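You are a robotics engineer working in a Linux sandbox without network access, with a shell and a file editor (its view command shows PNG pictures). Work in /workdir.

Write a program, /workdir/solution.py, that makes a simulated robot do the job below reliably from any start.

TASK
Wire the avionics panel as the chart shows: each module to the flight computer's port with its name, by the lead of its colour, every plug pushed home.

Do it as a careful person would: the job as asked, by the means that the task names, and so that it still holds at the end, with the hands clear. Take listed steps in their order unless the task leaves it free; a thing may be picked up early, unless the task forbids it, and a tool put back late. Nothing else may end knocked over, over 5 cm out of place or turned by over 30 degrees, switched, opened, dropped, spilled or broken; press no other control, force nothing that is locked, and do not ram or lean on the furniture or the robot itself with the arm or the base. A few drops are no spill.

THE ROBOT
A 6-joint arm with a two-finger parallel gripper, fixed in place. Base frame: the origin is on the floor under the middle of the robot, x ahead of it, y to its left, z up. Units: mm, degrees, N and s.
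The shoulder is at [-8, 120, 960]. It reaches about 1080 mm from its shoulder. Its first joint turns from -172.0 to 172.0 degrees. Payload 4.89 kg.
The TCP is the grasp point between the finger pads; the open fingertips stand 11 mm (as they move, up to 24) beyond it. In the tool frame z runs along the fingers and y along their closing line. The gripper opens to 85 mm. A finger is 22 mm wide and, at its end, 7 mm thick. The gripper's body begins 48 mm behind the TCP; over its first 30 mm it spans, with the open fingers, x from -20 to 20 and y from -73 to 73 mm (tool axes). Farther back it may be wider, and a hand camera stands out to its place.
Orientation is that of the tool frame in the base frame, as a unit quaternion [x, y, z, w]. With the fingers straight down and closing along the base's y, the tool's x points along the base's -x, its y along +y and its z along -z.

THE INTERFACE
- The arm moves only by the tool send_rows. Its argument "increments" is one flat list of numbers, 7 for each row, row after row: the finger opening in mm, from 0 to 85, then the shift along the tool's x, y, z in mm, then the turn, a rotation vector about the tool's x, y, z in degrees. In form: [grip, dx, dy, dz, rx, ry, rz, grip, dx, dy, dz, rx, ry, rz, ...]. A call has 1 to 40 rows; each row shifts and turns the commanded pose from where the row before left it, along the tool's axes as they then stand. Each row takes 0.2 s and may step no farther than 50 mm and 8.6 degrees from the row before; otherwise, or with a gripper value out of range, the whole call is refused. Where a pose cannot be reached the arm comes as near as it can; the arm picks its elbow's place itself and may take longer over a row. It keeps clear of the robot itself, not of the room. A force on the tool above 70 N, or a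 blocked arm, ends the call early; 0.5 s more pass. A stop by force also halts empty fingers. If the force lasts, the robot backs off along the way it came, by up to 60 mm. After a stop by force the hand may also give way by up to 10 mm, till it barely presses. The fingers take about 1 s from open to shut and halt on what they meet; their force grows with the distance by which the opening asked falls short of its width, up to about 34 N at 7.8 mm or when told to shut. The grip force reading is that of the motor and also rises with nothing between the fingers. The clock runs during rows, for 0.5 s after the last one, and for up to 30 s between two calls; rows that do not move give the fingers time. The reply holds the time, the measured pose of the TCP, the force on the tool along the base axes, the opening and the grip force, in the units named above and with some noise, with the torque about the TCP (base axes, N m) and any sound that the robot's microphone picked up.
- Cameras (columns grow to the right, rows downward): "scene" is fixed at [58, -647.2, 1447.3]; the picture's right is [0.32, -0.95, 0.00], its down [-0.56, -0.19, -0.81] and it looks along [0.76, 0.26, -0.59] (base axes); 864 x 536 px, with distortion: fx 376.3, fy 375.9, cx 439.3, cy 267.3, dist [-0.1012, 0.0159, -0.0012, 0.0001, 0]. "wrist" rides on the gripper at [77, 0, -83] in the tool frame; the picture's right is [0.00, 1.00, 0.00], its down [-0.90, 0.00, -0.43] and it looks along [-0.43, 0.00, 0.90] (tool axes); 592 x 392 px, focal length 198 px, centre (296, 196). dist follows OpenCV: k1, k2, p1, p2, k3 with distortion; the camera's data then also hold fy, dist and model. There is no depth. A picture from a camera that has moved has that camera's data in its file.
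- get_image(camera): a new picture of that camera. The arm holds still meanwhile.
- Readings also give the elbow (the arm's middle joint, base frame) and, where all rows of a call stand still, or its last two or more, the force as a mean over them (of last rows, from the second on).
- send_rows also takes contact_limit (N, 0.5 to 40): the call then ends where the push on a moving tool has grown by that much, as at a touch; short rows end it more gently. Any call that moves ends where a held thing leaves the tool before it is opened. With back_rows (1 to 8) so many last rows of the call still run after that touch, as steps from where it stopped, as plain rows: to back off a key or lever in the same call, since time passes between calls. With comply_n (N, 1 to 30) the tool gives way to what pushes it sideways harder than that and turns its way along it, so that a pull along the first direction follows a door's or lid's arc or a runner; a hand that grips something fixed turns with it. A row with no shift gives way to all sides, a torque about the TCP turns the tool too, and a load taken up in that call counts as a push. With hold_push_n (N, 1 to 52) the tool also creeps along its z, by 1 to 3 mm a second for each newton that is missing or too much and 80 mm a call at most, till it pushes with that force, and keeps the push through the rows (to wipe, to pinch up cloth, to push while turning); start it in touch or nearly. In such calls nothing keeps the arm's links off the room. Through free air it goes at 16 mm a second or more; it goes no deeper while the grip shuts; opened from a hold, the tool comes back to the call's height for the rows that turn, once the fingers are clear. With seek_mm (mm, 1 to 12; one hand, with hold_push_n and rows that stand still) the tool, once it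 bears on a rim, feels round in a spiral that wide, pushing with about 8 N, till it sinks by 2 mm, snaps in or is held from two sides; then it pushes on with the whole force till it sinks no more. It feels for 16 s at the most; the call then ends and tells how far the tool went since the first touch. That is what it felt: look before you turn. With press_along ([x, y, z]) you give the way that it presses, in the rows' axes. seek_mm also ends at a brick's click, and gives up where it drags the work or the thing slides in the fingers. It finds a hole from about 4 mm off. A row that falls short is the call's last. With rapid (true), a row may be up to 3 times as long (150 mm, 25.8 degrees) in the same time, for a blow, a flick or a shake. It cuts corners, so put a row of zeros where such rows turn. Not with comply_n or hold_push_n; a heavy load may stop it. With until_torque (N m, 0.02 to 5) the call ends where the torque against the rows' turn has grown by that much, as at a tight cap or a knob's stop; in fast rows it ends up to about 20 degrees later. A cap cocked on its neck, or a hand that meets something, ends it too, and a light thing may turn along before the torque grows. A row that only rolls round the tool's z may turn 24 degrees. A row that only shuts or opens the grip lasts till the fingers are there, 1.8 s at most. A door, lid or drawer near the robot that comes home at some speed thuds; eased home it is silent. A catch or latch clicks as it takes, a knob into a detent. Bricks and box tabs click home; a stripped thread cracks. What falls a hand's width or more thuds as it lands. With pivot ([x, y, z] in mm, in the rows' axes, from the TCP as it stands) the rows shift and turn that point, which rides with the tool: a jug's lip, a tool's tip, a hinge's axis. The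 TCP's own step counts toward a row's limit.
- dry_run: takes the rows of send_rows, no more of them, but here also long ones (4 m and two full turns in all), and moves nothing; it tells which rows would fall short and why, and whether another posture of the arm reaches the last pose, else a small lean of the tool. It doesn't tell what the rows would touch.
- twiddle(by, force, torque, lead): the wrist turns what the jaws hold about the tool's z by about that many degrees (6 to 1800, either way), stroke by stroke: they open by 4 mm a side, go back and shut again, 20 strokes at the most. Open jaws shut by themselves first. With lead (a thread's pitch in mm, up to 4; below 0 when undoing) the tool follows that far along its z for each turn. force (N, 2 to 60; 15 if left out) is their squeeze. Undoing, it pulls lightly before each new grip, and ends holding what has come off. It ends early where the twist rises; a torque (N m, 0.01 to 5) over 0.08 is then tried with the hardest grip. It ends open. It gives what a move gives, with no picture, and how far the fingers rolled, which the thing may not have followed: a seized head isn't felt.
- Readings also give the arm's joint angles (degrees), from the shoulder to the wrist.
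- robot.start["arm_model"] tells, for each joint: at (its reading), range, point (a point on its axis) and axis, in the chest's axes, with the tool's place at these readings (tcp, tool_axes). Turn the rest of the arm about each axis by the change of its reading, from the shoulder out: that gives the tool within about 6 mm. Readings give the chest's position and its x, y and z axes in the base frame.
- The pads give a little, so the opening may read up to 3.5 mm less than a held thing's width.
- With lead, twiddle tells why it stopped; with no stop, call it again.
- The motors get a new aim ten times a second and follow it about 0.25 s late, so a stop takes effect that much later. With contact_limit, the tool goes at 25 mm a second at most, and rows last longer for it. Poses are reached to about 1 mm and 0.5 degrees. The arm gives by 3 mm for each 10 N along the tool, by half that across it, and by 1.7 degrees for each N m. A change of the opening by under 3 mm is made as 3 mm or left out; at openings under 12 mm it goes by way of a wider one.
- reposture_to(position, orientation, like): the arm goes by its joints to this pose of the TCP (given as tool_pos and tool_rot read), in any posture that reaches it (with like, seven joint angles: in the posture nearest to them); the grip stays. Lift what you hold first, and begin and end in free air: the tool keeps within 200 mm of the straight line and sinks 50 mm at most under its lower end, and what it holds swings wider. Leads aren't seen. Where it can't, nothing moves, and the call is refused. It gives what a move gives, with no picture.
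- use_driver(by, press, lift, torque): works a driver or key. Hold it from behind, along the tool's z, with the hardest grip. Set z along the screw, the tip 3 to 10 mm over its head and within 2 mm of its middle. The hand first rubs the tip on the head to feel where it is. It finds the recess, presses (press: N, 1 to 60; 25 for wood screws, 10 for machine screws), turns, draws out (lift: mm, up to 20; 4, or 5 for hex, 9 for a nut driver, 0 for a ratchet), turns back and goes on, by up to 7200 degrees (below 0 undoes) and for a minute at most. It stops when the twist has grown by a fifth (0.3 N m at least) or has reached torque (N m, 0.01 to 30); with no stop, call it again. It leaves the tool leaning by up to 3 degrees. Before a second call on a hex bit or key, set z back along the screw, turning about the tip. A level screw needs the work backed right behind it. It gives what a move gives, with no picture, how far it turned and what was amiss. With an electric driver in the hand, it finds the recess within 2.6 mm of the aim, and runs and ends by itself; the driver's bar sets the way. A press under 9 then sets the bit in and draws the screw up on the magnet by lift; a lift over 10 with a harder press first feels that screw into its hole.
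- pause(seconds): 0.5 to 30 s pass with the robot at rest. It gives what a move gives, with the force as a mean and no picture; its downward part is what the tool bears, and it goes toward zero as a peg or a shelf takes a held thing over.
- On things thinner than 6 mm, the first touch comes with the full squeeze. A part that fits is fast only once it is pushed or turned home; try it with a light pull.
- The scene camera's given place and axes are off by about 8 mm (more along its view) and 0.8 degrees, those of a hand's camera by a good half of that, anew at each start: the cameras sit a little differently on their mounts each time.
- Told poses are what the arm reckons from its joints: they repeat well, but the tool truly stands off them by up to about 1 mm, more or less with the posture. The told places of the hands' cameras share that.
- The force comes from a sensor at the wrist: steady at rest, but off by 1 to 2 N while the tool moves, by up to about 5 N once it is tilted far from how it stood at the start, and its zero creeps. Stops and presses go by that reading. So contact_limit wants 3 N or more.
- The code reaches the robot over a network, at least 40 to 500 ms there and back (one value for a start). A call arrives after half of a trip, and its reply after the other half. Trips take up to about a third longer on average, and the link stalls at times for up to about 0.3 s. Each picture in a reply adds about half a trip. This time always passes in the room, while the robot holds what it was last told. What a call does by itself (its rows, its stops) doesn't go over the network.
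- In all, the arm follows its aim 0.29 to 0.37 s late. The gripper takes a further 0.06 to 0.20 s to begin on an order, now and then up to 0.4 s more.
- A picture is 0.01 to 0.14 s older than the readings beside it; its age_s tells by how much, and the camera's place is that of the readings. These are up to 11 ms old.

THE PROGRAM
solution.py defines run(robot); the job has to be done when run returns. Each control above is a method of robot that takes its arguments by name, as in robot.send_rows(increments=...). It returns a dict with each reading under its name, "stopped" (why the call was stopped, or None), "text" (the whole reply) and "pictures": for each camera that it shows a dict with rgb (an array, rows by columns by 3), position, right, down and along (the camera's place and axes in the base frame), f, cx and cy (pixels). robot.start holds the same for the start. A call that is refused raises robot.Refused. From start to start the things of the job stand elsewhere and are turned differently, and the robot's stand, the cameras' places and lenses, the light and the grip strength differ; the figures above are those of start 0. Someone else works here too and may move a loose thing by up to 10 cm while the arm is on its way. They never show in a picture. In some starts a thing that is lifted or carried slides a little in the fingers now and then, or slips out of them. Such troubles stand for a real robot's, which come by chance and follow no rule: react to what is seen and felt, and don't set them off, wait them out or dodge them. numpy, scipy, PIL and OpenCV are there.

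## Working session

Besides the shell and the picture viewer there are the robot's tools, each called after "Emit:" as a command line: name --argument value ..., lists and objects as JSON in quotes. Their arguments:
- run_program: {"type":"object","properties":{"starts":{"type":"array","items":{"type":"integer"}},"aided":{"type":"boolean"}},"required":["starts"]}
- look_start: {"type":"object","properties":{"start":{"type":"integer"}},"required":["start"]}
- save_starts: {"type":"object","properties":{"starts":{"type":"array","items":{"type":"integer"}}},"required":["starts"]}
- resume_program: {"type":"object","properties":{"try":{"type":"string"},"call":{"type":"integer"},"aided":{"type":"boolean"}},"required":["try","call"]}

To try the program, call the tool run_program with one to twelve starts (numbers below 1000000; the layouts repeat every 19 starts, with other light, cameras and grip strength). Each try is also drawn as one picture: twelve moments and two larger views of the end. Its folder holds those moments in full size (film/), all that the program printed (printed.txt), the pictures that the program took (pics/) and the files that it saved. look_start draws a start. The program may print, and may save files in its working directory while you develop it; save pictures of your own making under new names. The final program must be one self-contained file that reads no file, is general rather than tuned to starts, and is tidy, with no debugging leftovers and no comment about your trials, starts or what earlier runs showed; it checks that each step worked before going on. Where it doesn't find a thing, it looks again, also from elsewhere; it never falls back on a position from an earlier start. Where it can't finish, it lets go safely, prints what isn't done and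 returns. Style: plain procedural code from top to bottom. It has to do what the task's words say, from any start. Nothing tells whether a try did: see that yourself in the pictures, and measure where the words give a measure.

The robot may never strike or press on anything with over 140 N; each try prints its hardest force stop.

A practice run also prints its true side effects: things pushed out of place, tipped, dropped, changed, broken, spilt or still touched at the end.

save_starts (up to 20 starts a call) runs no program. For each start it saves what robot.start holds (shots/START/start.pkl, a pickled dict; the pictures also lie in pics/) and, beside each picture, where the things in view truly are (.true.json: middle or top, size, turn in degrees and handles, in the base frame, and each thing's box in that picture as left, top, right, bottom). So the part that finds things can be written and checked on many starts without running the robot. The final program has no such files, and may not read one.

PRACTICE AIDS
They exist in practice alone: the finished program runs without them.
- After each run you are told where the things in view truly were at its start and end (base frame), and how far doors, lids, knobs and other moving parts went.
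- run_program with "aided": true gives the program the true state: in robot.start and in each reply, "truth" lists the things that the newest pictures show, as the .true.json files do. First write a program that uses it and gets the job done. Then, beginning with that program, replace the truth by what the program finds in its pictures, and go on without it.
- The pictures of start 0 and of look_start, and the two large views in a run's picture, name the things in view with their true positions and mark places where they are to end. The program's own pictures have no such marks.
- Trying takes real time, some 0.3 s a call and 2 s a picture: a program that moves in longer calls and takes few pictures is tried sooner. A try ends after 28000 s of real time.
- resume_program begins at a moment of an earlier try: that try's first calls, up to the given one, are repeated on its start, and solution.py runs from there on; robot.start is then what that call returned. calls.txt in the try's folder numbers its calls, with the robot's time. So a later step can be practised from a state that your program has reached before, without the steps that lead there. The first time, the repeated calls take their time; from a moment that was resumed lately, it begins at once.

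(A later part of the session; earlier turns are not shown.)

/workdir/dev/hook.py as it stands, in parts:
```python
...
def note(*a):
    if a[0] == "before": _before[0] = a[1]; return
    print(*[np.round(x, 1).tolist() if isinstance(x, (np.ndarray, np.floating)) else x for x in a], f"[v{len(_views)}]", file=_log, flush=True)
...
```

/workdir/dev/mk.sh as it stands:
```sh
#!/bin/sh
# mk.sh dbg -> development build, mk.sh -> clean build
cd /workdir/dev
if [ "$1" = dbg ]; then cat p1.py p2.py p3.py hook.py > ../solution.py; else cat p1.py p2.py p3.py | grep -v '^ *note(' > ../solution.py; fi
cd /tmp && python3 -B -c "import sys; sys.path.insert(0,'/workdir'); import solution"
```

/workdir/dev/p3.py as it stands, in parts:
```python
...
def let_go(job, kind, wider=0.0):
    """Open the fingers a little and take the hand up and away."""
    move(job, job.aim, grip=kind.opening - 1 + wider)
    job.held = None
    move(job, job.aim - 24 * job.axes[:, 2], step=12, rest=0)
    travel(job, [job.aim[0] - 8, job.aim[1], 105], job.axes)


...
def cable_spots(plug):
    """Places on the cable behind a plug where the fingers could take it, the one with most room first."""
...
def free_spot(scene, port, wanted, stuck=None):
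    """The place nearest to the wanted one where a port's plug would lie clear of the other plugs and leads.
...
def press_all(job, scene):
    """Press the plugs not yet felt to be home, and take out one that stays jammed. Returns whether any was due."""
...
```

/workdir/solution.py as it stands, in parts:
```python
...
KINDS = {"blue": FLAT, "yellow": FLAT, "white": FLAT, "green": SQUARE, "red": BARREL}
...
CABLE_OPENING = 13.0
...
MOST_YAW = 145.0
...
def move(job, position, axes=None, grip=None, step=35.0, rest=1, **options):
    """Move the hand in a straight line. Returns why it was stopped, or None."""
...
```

```bash
cd /workdir; sed -n 420,760p solution.py
```

```text
    rgb = sample(balanced(picture), camera(picture, job.mount, job.frame), points)
    maps = colour_maps(rgb)
    light = rgb.min(axis=2)
    coloured = soften(sum(maps.values()), 2.5 / cell) > 0.04
    bare = (points[..., 0] < -8) & ~coloured & (light > 0.35 * np.percentile(light, 75))
    window = (int(90 / cell),) * 2
    guess = cv2.blur(light * bare, window) / (cv2.blur(bare.astype(np.float32), window) + 1e-4)
    # White is what is lighter than the bench round it and narrower than the disc.
    disc = cv2.getStructuringElement(cv2.MORPH_ELLIPSE, (int(28 / cell) | 1,) * 2)
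    bench = cv2.medianBlur(np.where(bare, light, guess).astype(np.uint8), int(6 / cell) | 1)
    bench = cv2.morphologyEx(bench, cv2.MORPH_OPEN, disc).astype(np.float32)
    contrast = np.minimum(0.35 * bench + 3.0, np.maximum(250.0 - bench, 12.0))
    maps["white"] = ramp((light - bench) / contrast, 0.5, 1.0) * (bench > 10)
    for layer in maps.values():
        layer[points[..., 0] > -2.0] = 0.0
    return SimpleNamespace(maps=maps, points=points[..., :2], yaw=yaw, cell=cell, glare=(bench > 232).mean())


def other_colours(view, colour=None):
    """The map of all leads but one."""
    return np.minimum(1.0, sum(layer for name, layer in view.maps.items() if name != colour))


def plug_axes(view, plug):
    """How far each point of a top view lies ahead of a plug's middle, and how far to its left."""
    return np.moveaxis((view.points - plug.place) @ turn(plug.yaw)[:2, :2], -1, 0)


def plug_patterns(kind, yaw, cell):
    """Weights for the two halves of a plug's body, and for its cable behind with none of its colour round it."""
    along, across, _ = np.moveaxis(grid(ticks(38, cell), ticks(38, cell), 0.0) @ turn(yaw), -1, 0)
    end, side = BODY_LENGTH / 2 + 1, kind.width / 2 + 0.5

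    def band(back, front, inner, outer, sideways=abs(across)):
        margins = (along - back, front - along, sideways - inner, outer - sideways)
        weights = np.prod([ramp(margin, -cell / 2, cell / 2) for margin in margins], axis=0)
        return (weights / weights.sum()).astype(np.float32)

    rest = (0.2 * band(-end - 20, -end, -9, 2.5) - 0.4 * band(-end, end, side, side + 6)
            - 0.3 * band(end, end + 8, -9, side) - 0.3 * band(-end - 8, -end, 4.5, side + 2))
    return band(-end, end, 2, side, across), band(-end, end, 2, side, -across), rest


def uncovered(view, colour):
    """The map of one colour, filled in where other cables lie across it."""
    layer = view.maps[colour]
    hidden = ramp(soften(other_colours(view, colour), 2 / view.cell), 0.05, 0.3) * (1 - layer)
    return layer + hidden * np.minimum(1.0, soften(layer, 3 / view.cell) / (soften(1 - hidden, 3 / view.cell) + 0.05))


def match_plugs(view, colour, yaws, least, farthest=0.0):
    """The plugs of one colour in a top view whose ends stay short of x = farthest, the clearest first."""
    kind, layer, scores = KINDS[colour], uncovered(view, colour), []
    for yaw in yaws:
        left, right, rest = [cv2.filter2D(layer, -1, pattern, borderType=cv2.BORDER_CONSTANT)
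                             for pattern in plug_patterns(kind, yaw, view.cell)]
        facing = np.cos(np.radians(view.yaw + yaw))
        score = 0.4 * (left + right) - 0.3 * abs(left - right) + rest - 0.06 * (1 - facing)
        scores.append(score * (view.points[..., 0] + max(17.0, kind.nose * abs(facing)) < farthest))
    scores = np.array(scores)
    best, plugs = scores.max(axis=0), []
    while best.max() > least:
        i, j = np.unravel_index(best.argmax(), best.shape)
        plug = SimpleNamespace(colour=colour, place=view.points[i, j], score=best[i, j],
                               yaw=wrap(view.yaw + yaws[scores[:, i, j].argmax()]))
        plugs.append(plug)
        along, across = plug_axes(view, plug)
        best[(abs(along + 6) < 32) & (abs(across) < 11)] = 0.0
    return plugs


def seat(job, picture, port):
    """The plug in a port, with its place counted from where it sits when home, or None."""
    kind = KINDS[port.colour]
    home = np.array([kind.depth - kind.nose, port.y])
    view = top_view(job, picture, home - [20, 0], 0.0, (45, 45), 0.75, PORT_HEIGHT + 1)
    for plug in match_plugs(view, port.colour, np.arange(-24, 25, 2), 0.35, farthest=20):
        plug.place = plug.place - home
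        if abs(plug.place[1]) < 9 and plug.place[0] > -9:
            return plug
    return None


def loose_plugs(job, scene, colour, least=0.36):
    """The clearest plugs of one colour on the bench, as many at most as there are empty ports for them."""
    ports = [port for port in PORTS if port.colour == colour]
    found = [plug for view in scene.views for plug in match_plugs(view, colour, np.arange(-180, 180, 10), least, 3.0)]
    # A plug in a port shows in the top view too, somewhere under that port.
    taken = [((-10, port.y), 32) for port in ports if scene.seats[port]]
    taken += [(plug.place, 16) for plug in job.mistaken if plug.colour == colour]
    plugs = []
    for plug in sorted(found, key=lambda plug: -plug.score):
        if all(np.linalg.norm(plug.place - place) > radius for place, radius in taken):
            plugs.append(plug)
            taken.append((plug.place, 16))
    return plugs[:sum(not scene.seats[port] for port in ports)]


def add_view(job, scene, position, reach):
    """Look down on the bench from one place, and note the filled ports nearby."""
    position = np.array(position, float)
    while spare_reach(job, position, hand()) < 15:
        position[0] -= 10
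    travel(job, position, hand(), WIDE_OPEN)
    picture = look(job)
    scene.views.append(top_view(job, picture, position[:2] - [50, 0], 0.0, (150, reach), 2.0))
    for port in PORTS:
        if abs(port.y - position[1]) < 0.85 * reach and position[0] > -position[2]:
            scene.seats[port] = scene.seats[port] or seat(job, picture, port)


def survey(job, shift):
    """Look over the bench. Returns the top views, the loose plugs, and the plug or None in each port."""
    scene = SimpleNamespace(views=[], plugs=[], pairs={}, seats=dict.fromkeys(PORTS))
    for y in sorted((140, -215), key=lambda y: abs(y - job.aim[1])):
        add_view(job, scene, np.add((-95, y, 217), shift), 250)
    if max(view.glare for view in scene.views) > 0.15:
        for position in SHADOW_LOOKOUTS:
            add_view(job, scene, position, 100)
    for colour in KINDS:
        scene.plugs += loose_plugs(job, scene, colour)
    return scene


def inspect(job, plug):
    """Look closely at a plug. Returns it as it lies now, with a top view, or None if it isn't there."""
    for aside in (0, 8, -30, 30):
        yaw = np.clip(plug.yaw, -MOST_YAW, MOST_YAW)
        position, axes = np.array([*plug.place, 115.0]) + turn(yaw) @ [30, aside, 0], hand(yaw, 15)
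        while spare_reach(job, position, axes) < 12:
            position[0] -= 5
        travel(job, position, axes, KINDS[plug.colour].opening)
        view = top_view(job, look(job), plug.place, plug.yaw, (70, 70), 1.0)
        found = match_plugs(view, plug.colour, np.arange(-180, 180, 4), 0.42, 3.0)
        found = [other for other in found if np.linalg.norm(other.place - plug.place) < 20]
        if found:
            turned, plug = abs(wrap(found[0].yaw - plug.yaw)), found[0]
            plug.view = view
            if turned < 25:
                return plug
    return None


# ---------------------------------------------------------------- picking up and putting down

def grasp_position(place, yaw, axes, height=0.8, behind=3.5):
    """Where the hand stands to hold a plug, with the fingertips' lowest corner at a height."""
    drop = FINGER_HALF_WIDTH * abs(axes[2, 0]) + 15.0 * abs(axes[2, 1])
    return np.array([*place, height + drop]) - turn(yaw) @ [behind, 0, 0] - FINGER_REACH * axes[:, 2]


def panel_gap(position, axes):
    """How far the hand stays in front of the panel, which steps back towards its top."""
    corners = position + HAND_CORNERS @ axes.T
    heights = corners[:, 2]
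    front = np.select([heights < 10, heights < PANEL_HEIGHT + 4, heights < 88], [-4.0, 0.0, 26.0], 40.0)
    return (front - corners[:, 0]).min()


def port_lean(job, port):
    """The least lean of the hand that brings a port within easy reach."""
    for lean in range(0, 30, 5):
        if spare_reach(job, grasp_position((-5, port.y), 0, hand(0, lean), 45), hand(0, lean)) > 15:
            return lean
    return 30


def choose_grasp(job, plug, port):
    """Hand axes for a plug, and whether the plug can go into its port with that hold."""
    yaw = np.clip(plug.yaw, -MOST_YAW, MOST_YAW)
    grasps = [(hand(yaw, lean), True) for lean in range(port_lean(job, port), 31, 5)]
    grasps += [(hand(0, tilt) @ turn(-share * yaw), False) for share in (1.0, 0.85, 0.7) for tilt in range(0, 31, 5)]

    def room(grasp):
        position = grasp_position(plug.place, yaw, grasp[0])
        return min(panel_gap(position, grasp[0]) - 2, spare_reach(job, position, grasp[0]) - 15, 0.0)

    return max(grasps, key=room)


def choose_approach(plug, attempt):
    """Where beside the plug the fingers can come down clear of other cables, and whether any lie close."""
    kind, view = KINDS[plug.colour], plug.view
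    along, across = plug_axes(view, plug)
    body = (abs(along) < 20) & (abs(across) < kind.width / 2 + 3)
    cable = (along < 0) & (abs(across) < 3 - 0.2 * along)
    foreign = np.maximum(other_colours(view, plug.colour), view.maps[plug.colour] * ~(body | cable))
    foreign[(along > 12) & (along < 32) & (abs(across) < 9)] = 0.0
    half_span = kind.opening / 2 + FINGER_THICKNESS + 1

    def clutter(offset):
        under = (abs(along + 3.5 - offset[0]) < FINGER_HALF_WIDTH + 1) & (abs(across - offset[1]) < half_span)
        too_near = (view.points[..., 0] > -8) & under
        return (foreign[under].sum() + 5.0 * too_near.sum() * any(offset)) * view.cell ** 2

    offsets = [np.array(offset) for offset in product((0, -14, -28, 14), (0, 10, -10, 20, -20, 32, -32))]
    offsets.sort(key=lambda offset: max(clutter(offset), 12.0) + 0.4 * np.linalg.norm(offset))
    return turn(plug.yaw) @ [*offsets[2 * attempt % 6], 0.0], clutter((0, 0)) > 12.0


def nose_place(job):
    """The measured place of the held plug's nose."""
    position, axes = tool_pose(job)
    return position + axes @ job.held.nose


def move_nose(job, target, yaw=0.0, **options):
    """Bring the held plug's nose to a place, with the plug at a yaw."""
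    axes = turn(yaw) @ job.held.axes
    return move(job, np.array(target) - axes @ job.held.nose, axes, **options)


def record_hold(job, kind, middle, axes, square, dip=0.0):
    """Note how the plug just gripped, whose middle is at a known place, sits in the hand."""
    here, here_axes = tool_pose(job)
    yaw = np.degrees(np.arctan2(-axes[0, 1], axes[1, 1]))
    lie = Rotation.from_euler("ZY", [yaw, dip], degrees=True).as_matrix()
    # A plug that dips its nose has its tail in the air, and from behind it seems to lie farther ahead than it does.
    nose = middle + turn(yaw) @ [kind.nose - 0.2 * dip, 0, -3.0 * bool(dip)]
    job.held = SimpleNamespace(kind=kind, width=job.reading["width"], nose=here_axes.T @ (nose - here) * [1, 0, 1],
                               axes=lie.T @ axes, square=square)


def holding(job):
    return abs(job.reading["width"] - job.held.width) < 1.3


def let_go(job, kind, wider=0.0):
    """Open the fingers a little and take the hand up and away."""
    move(job, job.aim, grip=kind.opening - 1 + wider)
    job.held = None
    move(job, job.aim - 24 * job.axes[:, 2], step=12, rest=0)
    travel(job, [job.aim[0] - 8, job.aim[1], 105], job.axes)


def pinch(job, plug, axes, attempt, again):
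    """Close the fingers on a plug, nudging other cables aside. Returns their opening, or 0 if they were blocked."""
    kind = KINDS[plug.colour]
    offset, crowded = choose_approach(plug, attempt)
    position = grasp_position(plug.place, plug.yaw, axes, height=0.0)

    def above(height):
        return position + height * axes[:, 2] / axes[2, 2]

    travel(job, above(46) + offset, axes, kind.opening)
    trim(job, 0.8)
    stopped = move(job, above(kind.height + 1.5) + offset, axes, step=4, contact_limit=3.5)
    if not stopped and offset.any():
        stopped = move(job, above(kind.height + 1.5), axes, step=4, contact_limit=4)
    if not stopped:
        trim(job, 0.8)
        move(job, above(3.5 if crowded and again else -3.5), axes, step=1.6, contact_limit=3.5)
    height = tool_pose(job)[0][2] - position[2]
    if stopped or height > kind.height - 4.5:
        return 0.0
    move(job, job.aim + [0, 0, 1.2], rest=0)
    move(job, job.aim, grip=SHUT, rest=2)
    return job.reading["width"]


def pick_up(job, plug, port, attempt, again):
    """Take hold of a plug on the bench. Returns whether that worked."""
    kind = KINDS[plug.colour]
    axes, square = choose_grasp(job, plug, port)
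    width = pinch(job, plug, axes, attempt, again)
    # A round plug fits at any roll, so it may also be held across its corners.
    widest = np.hypot(kind.width, kind.height) if kind.round and (attempt or again) else kind.width + 1.3
    if not kind.width - 1.3 < width < widest:
        if abs(width - kind.height) < 1.3:
            # It lies on its side. Off the bench, the twist in its cable can turn it back.
            move(job, job.aim + [0, 0, 30], step=10, contact_limit=6)
        let_go(job, kind)
        return False
    dip = DIPS[job.misses[port] % len(DIPS)]
    record_hold(job, kind, [*plug.place, (kind.height + width - kind.width) / 2], axes, square, dip)
    return True


def cable_spots(plug):
    """Places on the cable behind a plug where the fingers could take it, the one with most room first."""
    along, across = plug_axes(plug.view, plug)
    own, anything = plug.view.maps[plug.colour], other_colours(plug.view)
    spots, aside = [], 0.0
    for back in range(28, 61, 4):
        cable = own * (abs(along + back) < 2.5) * (abs(across - aside) < 6)
        if cable.sum() > 4:
            aside = (cable * across).sum() / cable.sum()
        under = (abs(along + back) < FINGER_HALF_WIDTH + 1) & (abs(abs(across - aside) - CABLE_OPENING / 2 - 3.5) < 5)
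        if back > 32:
            spots.append((anything[under].sum() + back + 60 * (cable.sum() <= 4), back, aside))
    return [plug.place + turn(plug.yaw)[:2, :2] @ [-back, aside] for _, back, aside in sorted(spots)]


def tow(job, scene, plug, port, attempt):
    """Take a hemmed-in plug by its cable, and draw it along the bench into the open."""
    kind, yaw = KINDS[plug.colour], np.clip(plug.yaw, -MOST_YAW, MOST_YAW)
    spots = cable_spots(plug)
    spot = spots[3 * attempt % len(spots)]
    holds = [(grasp_position(spot, yaw, hand(yaw, lean), 0.0, 0.0), hand(yaw, lean)) for lean in range(0, 31, 10)]
    holds = [hold for hold in holds if panel_gap(*hold) > 2 and spare_reach(job, *hold) > 10]
    if not holds:
        return
    position, axes = holds[0]
    travel(job, position + [0, 0, 50], axes, CABLE_OPENING)
    trim(job, 0.8)
    move(job, position - [0, 0, 3.5], axes, step=2.5, contact_limit=5)
    if tool_pose(job)[0][2] - position[2] < 7:
        move(job, job.aim + [0, 0, 1], rest=0)
        move(job, job.aim, grip=SHUT, rest=2)
        if job.reading["width"] > 0.8:
            way = free_spot(scene, port, plug.place + [-40 * (plug.place[0] > -60), 0], plug) - plug.place
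            for waypoint in (job.aim + [-12 * (plug.place[0] > -60), 0, 2], job.aim + [*way, 2]):
                move(job, waypoint, step=5, contact_limit=7)
    let_go(job, kind, wider=CABLE_OPENING - kind.opening)


def lift(job, height=CARRY_HEIGHT):
    """Raise the held plug, away from the panel. Returns whether it is still held."""
    move(job, job.aim + [min(0.0, -22 - nose_place(job)[0]), 0, 5], step=10, rest=0, contact_limit=6)
    move(job, job.aim + [0, 0, height - nose_place(job)[2]], step=15, rest=0)
    return holding(job)


def carry(job, target, yaw=0.0):
    """Take the held plug's nose to a place, without tugging. Returns whether it got there, still held."""
    for limit in (5, 8):
        if not holding(job):
            return False
        if not move_nose(job, target, yaw, contact_limit=limit):
            return holding(job)
    return False


def draw_back(job, gap):
    """Pull the held plug straight back until its nose is at least that far from the panel."""
    if nose_place(job)[0] > -gap:
        move(job, job.aim - [nose_place(job)[0] + gap, 0, 0], step=5, contact_limit=20)


def put_down(job, kind):
    """Lower the held plug onto the bench where it is, and let go."""
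```

```bash
cd /workdir; sed -n 760,1060p solution.py
```

```text
    """Lower the held plug onto the bench where it is, and let go."""
    if job.reading["width"] > 2:
        draw_back(job, 40)
        low = job.aim - [0, 0, nose_place(job)[2] - kind.height / 2]
        if not move(job, low + [0, 0, 9], step=5, rest=0, contact_limit=4):
            move(job, low, step=1.6, contact_limit=4)
    let_go(job, kind, wider=8)


def free_spot(scene, port, wanted, stuck=None):
    """The place nearest to the wanted one where a port's plug would lie clear of the other plugs and leads.

    For a plug that is stuck, it is well away from where that lies."""
    view = min(scene.views[:2], key=lambda view: abs(view.points[0, :, 1].mean() - wanted[1]))
    clutter = cv2.blur(other_colours(view, port.colour), (int(50 / view.cell) | 1, int(64 / view.cell) | 1))
    cost = np.linalg.norm((view.points - wanted) * [0.4, 1.0], axis=2) + 300 * clutter
    for other in scene.plugs:
        if other is not scene.pairs.get(port):
            cost += 100 * ramp(np.linalg.norm((view.points - other.place) * [0.7, 1.0], axis=2), 50, 25)
    if stuck:
        cost += 100 * ramp(np.linalg.norm(view.points - stuck.place, axis=2), 35, 20)
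    cost[(view.points[..., 0] > -54) | (view.points[..., 0] < -210)] = np.inf
    return view.points[np.unravel_index(cost.argmin(), cost.shape)]


def set_aside(job, scene, port, x, y, yaw, height=30.0):
    """Lay the held plug on the bench, as near to a spot as there is room."""
    kind = job.held.kind
    lift(job, height)
    carry(job, [*free_spot(scene, port, (x, y)), height] + turn(yaw) @ [kind.nose, 0, 0], yaw)
    put_down(job, kind)


# ---------------------------------------------------------------- plugging in

def find_mouth(job, port):
    """Feel the panel's face with the nose, then try the socket gently. Returns the face's x once it enters."""
    kind, above = job.held.kind, PORT_HEIGHT + 13
    if move_nose(job, (-9, port.y, above), step=5, rest=0, contact_limit=6):
        return None
    if not move_nose(job, (9, port.y, above), step=1.0, contact_limit=4):
        return None
    face = nose_place(job)[0]
    for dy, dz in PROBES:
        mouth = np.array([face, port.y + job.drift + dy, PORT_HEIGHT + dz])
        move(job, job.aim - [6, 0, 0], rest=0)
        move_nose(job, mouth - [6, 0, 0], step=8)
        for gap in (3.5, 1.5):
            trim(job, 0.9)
            move_nose(job, mouth - [gap, 0, 0])
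        job.heard.discard("snap")
        move_nose(job, mouth + [kind.depth + 7, 0, 0], step=0.8, contact_limit=14)
        if not holding(job):
            return None
        if nose_place(job)[0] - face > 3:
            return face
    return None


def push_home(job, travel_left):
    """Push the held plug straight ahead with a firm force. Returns whether it came up against a stop."""
    return bool(move(job, job.aim + [travel_left + 14, 0, 0], step=0.9, contact_limit=25))


def plug_in(job, port):
    """Put the held plug into a port and let go of it there. Returns whether it went in."""
    kind = job.held.kind
    job.snapped.discard(port)
    face = find_mouth(job, port)
    if face is None:
        return False
    for pushes_left in (3, 2, 1, 0):
        push_home(job, face + kind.depth - nose_place(job)[0])
        depth = nose_place(job)[0] - face
        if "snap" in job.heard or depth < 4.5 or not pushes_left:
            break
        # A plug that sits askew in the fingers wedges part way in. Gripped anew, it is in line with the socket.
        move(job, job.aim - [1, 0, 0], grip=job.held.width + 4, rest=3)
        move(job, job.aim, grip=SHUT, rest=2)
        if not holding(job):
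            return False
    if "snap" in job.heard:
        job.snapped.add(port)
    elif depth < kind.depth - 3:
        return False
    job.drift = (job.drift + np.clip(nose_place(job)[1] - port.y, -2.5, 2.5)) / 2
    let_go(job, kind)
    return True


def hold_seated(job, port, seated):
    """Close the fingers on a plug that sits in its port. Returns whether they hold it."""
    kind, axes = KINDS[port.colour], hand(0, port_lean(job, port))
    place = (kind.depth - kind.nose, port.y + job.drift)
    position = grasp_position(place, 0, axes, PORT_HEIGHT - kind.height / 2 + 0.8, behind=4.0)
    travel(job, position + [0, 0, 50], axes, kind.opening + (2 if abs(seated.yaw) > 7 else 0))
    travel(job, position + [0, 0, 22], axes)
    trim(job, 0.9)
    move(job, position, axes, step=2.5, contact_limit=3.5)
    if tool_pose(job)[0][2] - position[2] > kind.height - 4:
        return False
    move(job, job.aim, grip=SHUT, rest=2)
    return job.reading["width"] > kind.height - 1.3


def press(job, port, seated):
    """Push a plug that sits in its port once more. It is home if it has snapped in and now goes no farther."""
    job.heard.discard("snap")
    if hold_seated(job, port, seated):
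        firm = push_home(job, 6)
        if "snap" in job.heard:
            job.snapped.add(port)
        if firm and port in job.snapped:
            job.home.add(port)
    let_go(job, KINDS[port.colour])


def unplug(job, scene, port):
    """Pull a plug out of its port and lay it on the bench."""
    kind = KINDS[port.colour]
    if not hold_seated(job, port, scene.seats[port]):
        let_go(job, kind)
        return
    record_hold(job, kind, [kind.depth - kind.nose, port.y, PORT_HEIGHT], job.axes, True)
    draw_back(job, 25)
    set_aside(job, scene, port, -110, port.y, 0)


# ---------------------------------------------------------------- the order of work

def pair_up(job, scene, last_look):
    """Give each empty port a loose plug of its colour, the left plug to the left port.

    A lead of which one plug can't be made out waits until the bench has been seen from everywhere."""
    pairs = {}
    for colour in KINDS:
        ports = [port for port in PORTS if port.colour == colour and not scene.seats[port]]
        plugs = sorted((plug for plug in scene.plugs if plug.colour == colour), key=lambda plug: -plug.place[1])
        if len(plugs) == len(ports):
            pairs.update(zip(ports, plugs))
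        elif plugs and last_look:
            pairs[min(ports, key=lambda port: (port in job.snapped, abs(port.y - plugs[0].place[1])))] = plugs[0]
    return pairs


def in_lane(plug, port):
    """Whether a plug lies where the cable from a port will hang."""
    middle = np.mean([other.y for other in PORTS if other.colour == port.colour])
    bend = port.y if port.colour == "red" else middle + 34 * np.sign(port.y - middle)
    lane = np.interp(plug.place[0], (-200, 0), (bend, port.y))
    slim = plug.colour in (port.colour, "red") and plug.place[0] < -50
    return plug.place[0] > -240 and abs(plug.place[1] - lane) < (20 if slim else 32)


def next_step(pairs, moved):
    """The port whose plug is to be taken next, and whether it is only to be moved to its waiting spot.

    Inner loops are wired before the ones that cross them, and no loose plug may end under a wired cable."""
    order = [FC_POWER, FC_CAMERA, CAMERA, FC_GPS, GPS, FC_LIDAR, LIDAR, FC_RADIO, RADIO, POWER]
    if FC_CAMERA in pairs and in_lane(pairs[FC_CAMERA], FC_POWER):
        order[:2] = FC_CAMERA, FC_POWER
    if any(port in pairs and in_lane(pairs[port], CAMERA) for port in (FC_GPS, GPS)):
        order[2:5] = FC_GPS, GPS, CAMERA
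    port = next(port for port in order if port in pairs)
    in_the_way = [other for other in pairs if other != port and in_lane(pairs[other], port)]
    if port.colour == "green" and POWER in pairs:
        # The last red plug waits midway between the green strands. If there is no room for it, it is wired now.
        x, y = pairs[POWER].place - POWER.waiting[:2]
        room = all(abs(plug.place[1] - POWER.waiting[1]) > 38 or plug.place[0] < -125
                   for plug in pairs.values() if plug.colour != "red")
        if not room and (abs(y) > 22 or x > 15):
            return POWER, False
        astray = abs(y) > 14 or not -70 < x < 15
        in_the_way = [POWER] * bool(room and astray) + [other for other in in_the_way if other != POWER]
    for other in in_the_way:
        if moved[other] < 2:
            return other, True
    return port, False


def ports_above(scene, plug, depth):
    """The filled ports whose plugs or cables hang over a loose plug within some depth of the panel."""
    ports = [port for port in PORTS if scene.seats[port] and abs(port.y - plug.place[1]) < 32]
    return sorted(ports, key=lambda port: abs(port.y - plug.place[1])) if plug.place[0] > -depth else []


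def tow_neighbour(job, scene, port, plug, attempt):
    """Tow away the loose plug next to one that can't be taken, or else that plug itself."""
    gaps = {other: np.linalg.norm(loose.place - plug.place) for other, loose in scene.pairs.items() if other != port}
    near = sorted((other for other in gaps if gaps[other] < 65), key=gaps.get)
    if near:
        port = near[attempt % len(near)]
        plug = inspect(job, scene.pairs[port])
    if plug:
        tow(job, scene, plug, port, attempt + (not near))


def take(job, scene, port, plug):
    """Try for a hold on a loose plug, by other means after each failure. Returns whether it is held."""
    if not job.failures[port] and ports_above(scene, plug, 42):
        job.failures[port] = MEANS.index("tow")
    means, attempt = MEANS[job.failures[port] % len(MEANS)], job.failures[port] // 4
    job.failures[port] += 1
    if means == "unplug" and ports_above(scene, plug, 100):
        for other in ports_above(scene, plug, 100):
            unplug(job, scene, other)
        job.failures[port], job.uncovered = 0, port
    elif means in ("unplug", "tow neighbour"):
        tow_neighbour(job, scene, port, plug, attempt)
    elif means == "tow":
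        tow(job, scene, plug, port, attempt)
    elif pick_up(job, plug, port, attempt, means == "pinch again"):
        job.failures[port], job.uncovered = 0, None
    return job.held is not None


def deliver(job, scene, port, plug):
    """Put the held plug into its port, or on a free spot if it cannot go in as it is held."""
    if not job.held.square:
        set_aside(job, scene, port, plug.place[0] - 40, plug.place[1], 0)
    elif not (lift(job) and carry(job, (-35, port.y, CARRY_HEIGHT))):
        put_down(job, job.held.kind)
    elif not plug_in(job, port):
        job.misses[port] += 1
        draw_back(job, 25)
        set_aside(job, scene, port, -90, port.y, 0)


def work_on(job, scene, pairs):
    """Do the next step with one of the loose plugs."""
    port, only_move = (job.uncovered, False) if job.uncovered in pairs else next_step(pairs, job.moved)
    plug = inspect(job, pairs[port])
    if plug is None:
        job.mistaken.append(pairs[port])
        return
    job.home, job.mistaken, job.looks = set(), [], 0
    job.tries[port] += 1
    if not take(job, scene, port, plug):
        return
    if only_move:
        job.moved[port] += 1
        set_aside(job, scene, port, *port.waiting)
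    else:
        deliver(job, scene, port, plug)


def press_all(job, scene):
    """Press the plugs not yet felt to be home, and take out one that stays jammed. Returns whether any was due."""
    due = [port for port in PORTS if scene.seats[port] and port not in job.home and job.presses[port] < 5]
    for port in due:
        job.presses[port] += 1
        if job.presses[port] == 3 and port not in job.snapped:
            unplug(job, scene, port)
        else:
            press(job, port, scene.seats[port])
    return bool(due)


def wire_panel(job):
    """Work until every port is seen to hold its plug, and each has been felt to be home since the last disturbance."""
    for _ in range(80):
        scene = survey(job, SURVEY_SHIFTS[job.looks])
        last_look = job.looks == len(SURVEY_SHIFTS) - 1
        straight = {port for port, seated in scene.seats.items() if seated and abs(seated.yaw) < 10}
        job.home = set() if "pop" in job.heard else job.home & straight
        job.heard.clear()
        scene.pairs = pair_up(job, scene, last_look)
        pairs = {port: plug for port, plug in scene.pairs.items() if job.tries[port] < 18}
        if pairs:
            work_on(job, scene, pairs)
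        elif not all(scene.seats.values()) and not last_look:
            job.mistaken, job.looks = [], job.looks + 1
        else:
            if not press_all(job, scene):
                return


def stand_clear(job):
    """Lay down whatever is held and raise the hand."""
    if job.held:
        put_down(job, job.held.kind)
    if job.frame.any() and job.aim[2] < 150:
        move(job, [min(job.aim[0], -60), job.aim[1], 180], contact_limit=15)


def run(robot):
    job = new_job(robot)
    for steps in ((find_panel, measure_panel, wire_panel), (stand_clear,)):
        try:
            for step in steps:
                step(job)
        except (Trouble, robot.Refused) as trouble:
            print(f"Had to stop: {trouble}")
    for port in PORTS:
        if port not in job.home:
            print(f"Not done: the {port.colour} lead is not known to be home in the {port.name}.")
    if len(job.home) == len(PORTS):
        print("All five leads are wired and all ten plugs are home.")
```

```bash
cd /workdir/dev; mkdir -p bak11 && cp p1.py p2.py p3.py bak11/; grep -n "let_go(\|wider" p3.py; grep -n -A22 "^def tow(" p3.py; grep -n -A8 "^def let_go" p3.py; tail -32 p3.py
```

```text
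87:def let_go(job, kind, wider=0.0):
89:    move(job, job.aim, grip=kind.opening - 1 + wider)
134:        let_go(job, kind)
179:    let_go(job, kind, wider=CABLE_OPENING - kind.opening)
213:    let_go(job, kind, wider=8)
296:    let_go(job, kind)
327:    let_go(job, KINDS[port.colour])
335:        let_go(job, kind)
156:def tow(job, scene, plug, port, attempt):
157-    """Take a hemmed-in plug by its cable, and draw it along the bench into the open."""
158-    kind, yaw = KINDS[plug.colour], np.clip(plug.yaw, -MOST_YAW, MOST_YAW)
159-    spots = cable_spots(plug)
160-    spot = spots[3 * attempt % len(spots)]
161-    holds = [(grasp_position(spot, yaw, hand(yaw, lean), 0.0, 0.0), hand(yaw, lean)) for lean in range(0, 31, 10)]
162-    holds = [hold for hold in holds if panel_gap(*hold) > 2 and spare_reach(job, *hold) > 10]
163-    if not holds:
164-        return
165-    position, axes = holds[0]
166-    travel(job, position + [0, 0, 50], axes, CABLE_OPENING)
167-    trim(job, 0.8)
168-    move(job, position - [0, 0, 3.5], axes, step=2.5, contact_limit=5)
169-    note("drag from", tool_pose(job)[0][2] - position[2], spot)
170-    if tool_pose(job)[0][2] - position[2] < 7:
171-        move(job, job.aim + [0, 0, 1], rest=0)
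172-        move(job, job.aim, grip=SHUT, rest=2)
173-        note("drag", job.reading["width"], tool_pose(job)[0] - position)
174-        if job.reading["width"] > 0.8:
175-            way = free_spot(scene, port, plug.place + [-40 * (plug.place[0] > -60), 0], plug) - plug.place
176-            note("way", way)
177-            for waypoint in (job.aim + [-12 * (plug.place[0] > -60), 0, 2], job.aim + [*way, 2]):
178-                move(job, waypoint, step=5, contact_limit=7)
87:def let_go(job, kind, wider=0.0):
88-    """Open the fingers a little and take the hand up and away."""
89-    move(job, job.aim, grip=kind.opening - 1 + wider)
90-    job.held = None
91-    move(job, job.aim - 24 * job.axes[:, 2], step=12, rest=0)
92-    travel(job, [job.aim[0] - 8, job.aim[1], 105], job.axes)
93-
94-
95-def pinch(job, plug, axes, attempt, again):
        if pairs:
            work_on(job, scene, pairs)
        elif not all(scene.seats.values()) and not last_look:
            note("== blind", [p.y for p, s in scene.seats.items() if not s], "t", job.reading["clock"])
            job.mistaken, job.looks = [], job.looks + 1
        else:
            note("seats", [(p.y, np.round(s.place, 1).tolist(), s.yaw) for p, s in scene.seats.items() if s])
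            if not press_all(job, scene):
                return


def stand_clear(job):
    """Lay down whatever is held and raise the hand."""
    if job.held:
        put_down(job, job.held.kind)
    if job.frame.any() and job.aim[2] < 150:
        move(job, [min(job.aim[0], -60), job.aim[1], 180], contact_limit=15)


def run(robot):
    job = new_job(robot)
    for steps in ((find_panel, measure_panel, wire_panel), (stand_clear,)):
        try:
            for step in steps:
                step(job)
        except (Trouble, robot.Refused) as trouble:
            print(f"Had to stop: {trouble}")
    for port in PORTS:
        if port not in job.home:
            print(f"Not done: the {port.colour} lead is not known to be home in the {port.name}.")
    if len(job.home) == len(PORTS):
        print("All five leads are wired and all ten plugs are home.")
```

```bash
cd /workdir/dev; python3 - <<'E'
s=open('p3.py').read()
s=s.replace('''def let_go(job, kind, wider=0.0):
    """Open the fingers a little and take the hand up and away."""
    move(job, job.aim, grip=kind.opening - 1 + wider)
''','''def let_go(job, opening):
    """Open the fingers to just under an opening, and take the hand up and away."""
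    move(job, job.aim, grip=opening - 1)
''')
s=s.replace("let_go(job, kind, wider=CABLE_OPENING - kind.opening)","let_go(job, CABLE_OPENING)")
s=s.replace("let_go(job, kind, wider=8)","let_go(job, kind.opening + 8)")
s=s.replace("let_go(job, kind)","let_go(job, kind.opening)")
s=s.replace("let_go(job, KINDS[port.colour])","let_go(job, KINDS[port.colour].opening)")
s=s.replace('''    kind, yaw = KINDS[plug.colour], np.clip(plug.yaw, -MOST_YAW, MOST_YAW)
    spots = cable_spots(plug)
''','''    yaw = np.clip(plug.yaw, -MOST_YAW, MOST_YAW)
    spots = cable_spots(plug)
''')
s=s.replace('''            way = free_spot(scene, port, plug.place + [-40 * (plug.place[0] > -60), 0], plug) - plug.place
''','''            # A plug close to the panel is drawn straight away from it first.
            away = np.array([-1.0 if plug.place[0] > -60 else 0.0, 0.0])
            way = free_spot(scene, port, plug.place + 40 * away, plug) - plug.place
''')
s=s.replace("for waypoint in (job.aim + [-12 * (plug.place[0] > -60), 0, 2], job.aim + [*way, 2]):","for waypoint in (job.aim + [*(12 * away), 2], job.aim + [*way, 2]):")
s=s.replace('''        else:
            note("seats", [(p.y, np.round(s.place, 1).tolist(), s.yaw) for p, s in scene.seats.items() if s])
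            if not press_all(job, scene):
                return
''','''        elif not press_all(job, scene):
            return
''')
open('p3.py','w').write(s)
E
grep -n "let_go(" *.py | grep -v "^p3"; cd ..; sh dev/mk.sh; diff <(cat dev/bak11/p3.py) dev/p3.py
python3 - <<'E'
import ast,re
src=open('/workdir/solution.py').read()
t=ast.parse(src)
names=[n.id for n in ast.walk(t) if isinstance(n,ast.Name) and isinstance(n.ctx,ast.Load)]
from collections import Counter
c=Counter(names)
for n in t.body:
    if isinstance(n,(ast.FunctionDef,ast.ClassDef)):
        if not c[n.name]: print('unused def',n.name)
    elif isinstance(n,ast.Assign):
        for x in n.targets:
            if not c[x.id]: print('unused const',x.id)
    elif isinstance(n,(ast.Import,ast.ImportFrom)):
        for a in n.names:
            if not c[a.asname or a.name]: print('unused import',a.name)
for f in ast.walk(t):
    if isinstance(f,ast.FunctionDef):
        st={n.id for n in ast.walk(f) if isinstance(n,ast.Name) and isinstance(n.ctx,ast.Store)}|{a.arg for a in f.args.args}
        ld={n.id for n in ast.walk(f) if isinstance(n,ast.Name) and isinstance(n.ctx,ast.Load)}
        if st-ld-{'_'}: print(f.name,'unused',st-ld-{'_'})
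print(max(map(len,src.splitlines())))
E
```

```text
87,89c87,89
< def let_go(job, kind, wider=0.0):
<     """Open the fingers a little and take the hand up and away."""
<     move(job, job.aim, grip=kind.opening - 1 + wider)
---
> def let_go(job, opening):
>     """Open the fingers to just under an opening, and take the hand up and away."""
>     move(job, job.aim, grip=opening - 1)
134c134
<         let_go(job, kind)
---
>         let_go(job, kind.opening)
158c158
<     kind, yaw = KINDS[plug.colour], np.clip(plug.yaw, -MOST_YAW, MOST_YAW)
---
>     yaw = np.clip(plug.yaw, -MOST_YAW, MOST_YAW)
175c175,177
<             way = free_spot(scene, port, plug.place + [-40 * (plug.place[0] > -60), 0], plug) - plug.place
---
>             # A plug close to the panel is drawn straight away from it first.
>             away = np.array([-1.0 if plug.place[0] > -60 else 0.0, 0.0])
>             way = free_spot(scene, port, plug.place + 40 * away, plug) - plug.place
177c179
<             for waypoint in (job.aim + [-12 * (plug.place[0] > -60), 0, 2], job.aim + [*way, 2]):
---
>             for waypoint in (job.aim + [*(12 * away), 2], job.aim + [*way, 2]):
179c181
<     let_go(job, kind, wider=CABLE_OPENING - kind.opening)
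---
>     let_go(job, CABLE_OPENING)
213c215
<     let_go(job, kind, wider=8)
---
>     let_go(job, kind.opening + 8)
296c298
<     let_go(job, kind)
---
>     let_go(job, kind.opening)
327c329
<     let_go(job, KINDS[port.colour])
---
>     let_go(job, KINDS[port.colour].opening)
335c337
<         let_go(job, kind)
---
>         let_go(job, kind.opening)
491,494c493,494
<         else:
<             note("seats", [(p.y, np.round(s.place, 1).tolist(), s.yaw) for p, s in scene.seats.items() if s])
<             if not press_all(job, scene):
<                 return
---
>         elif not press_all(job, scene):
>             return
unused def run
119
```

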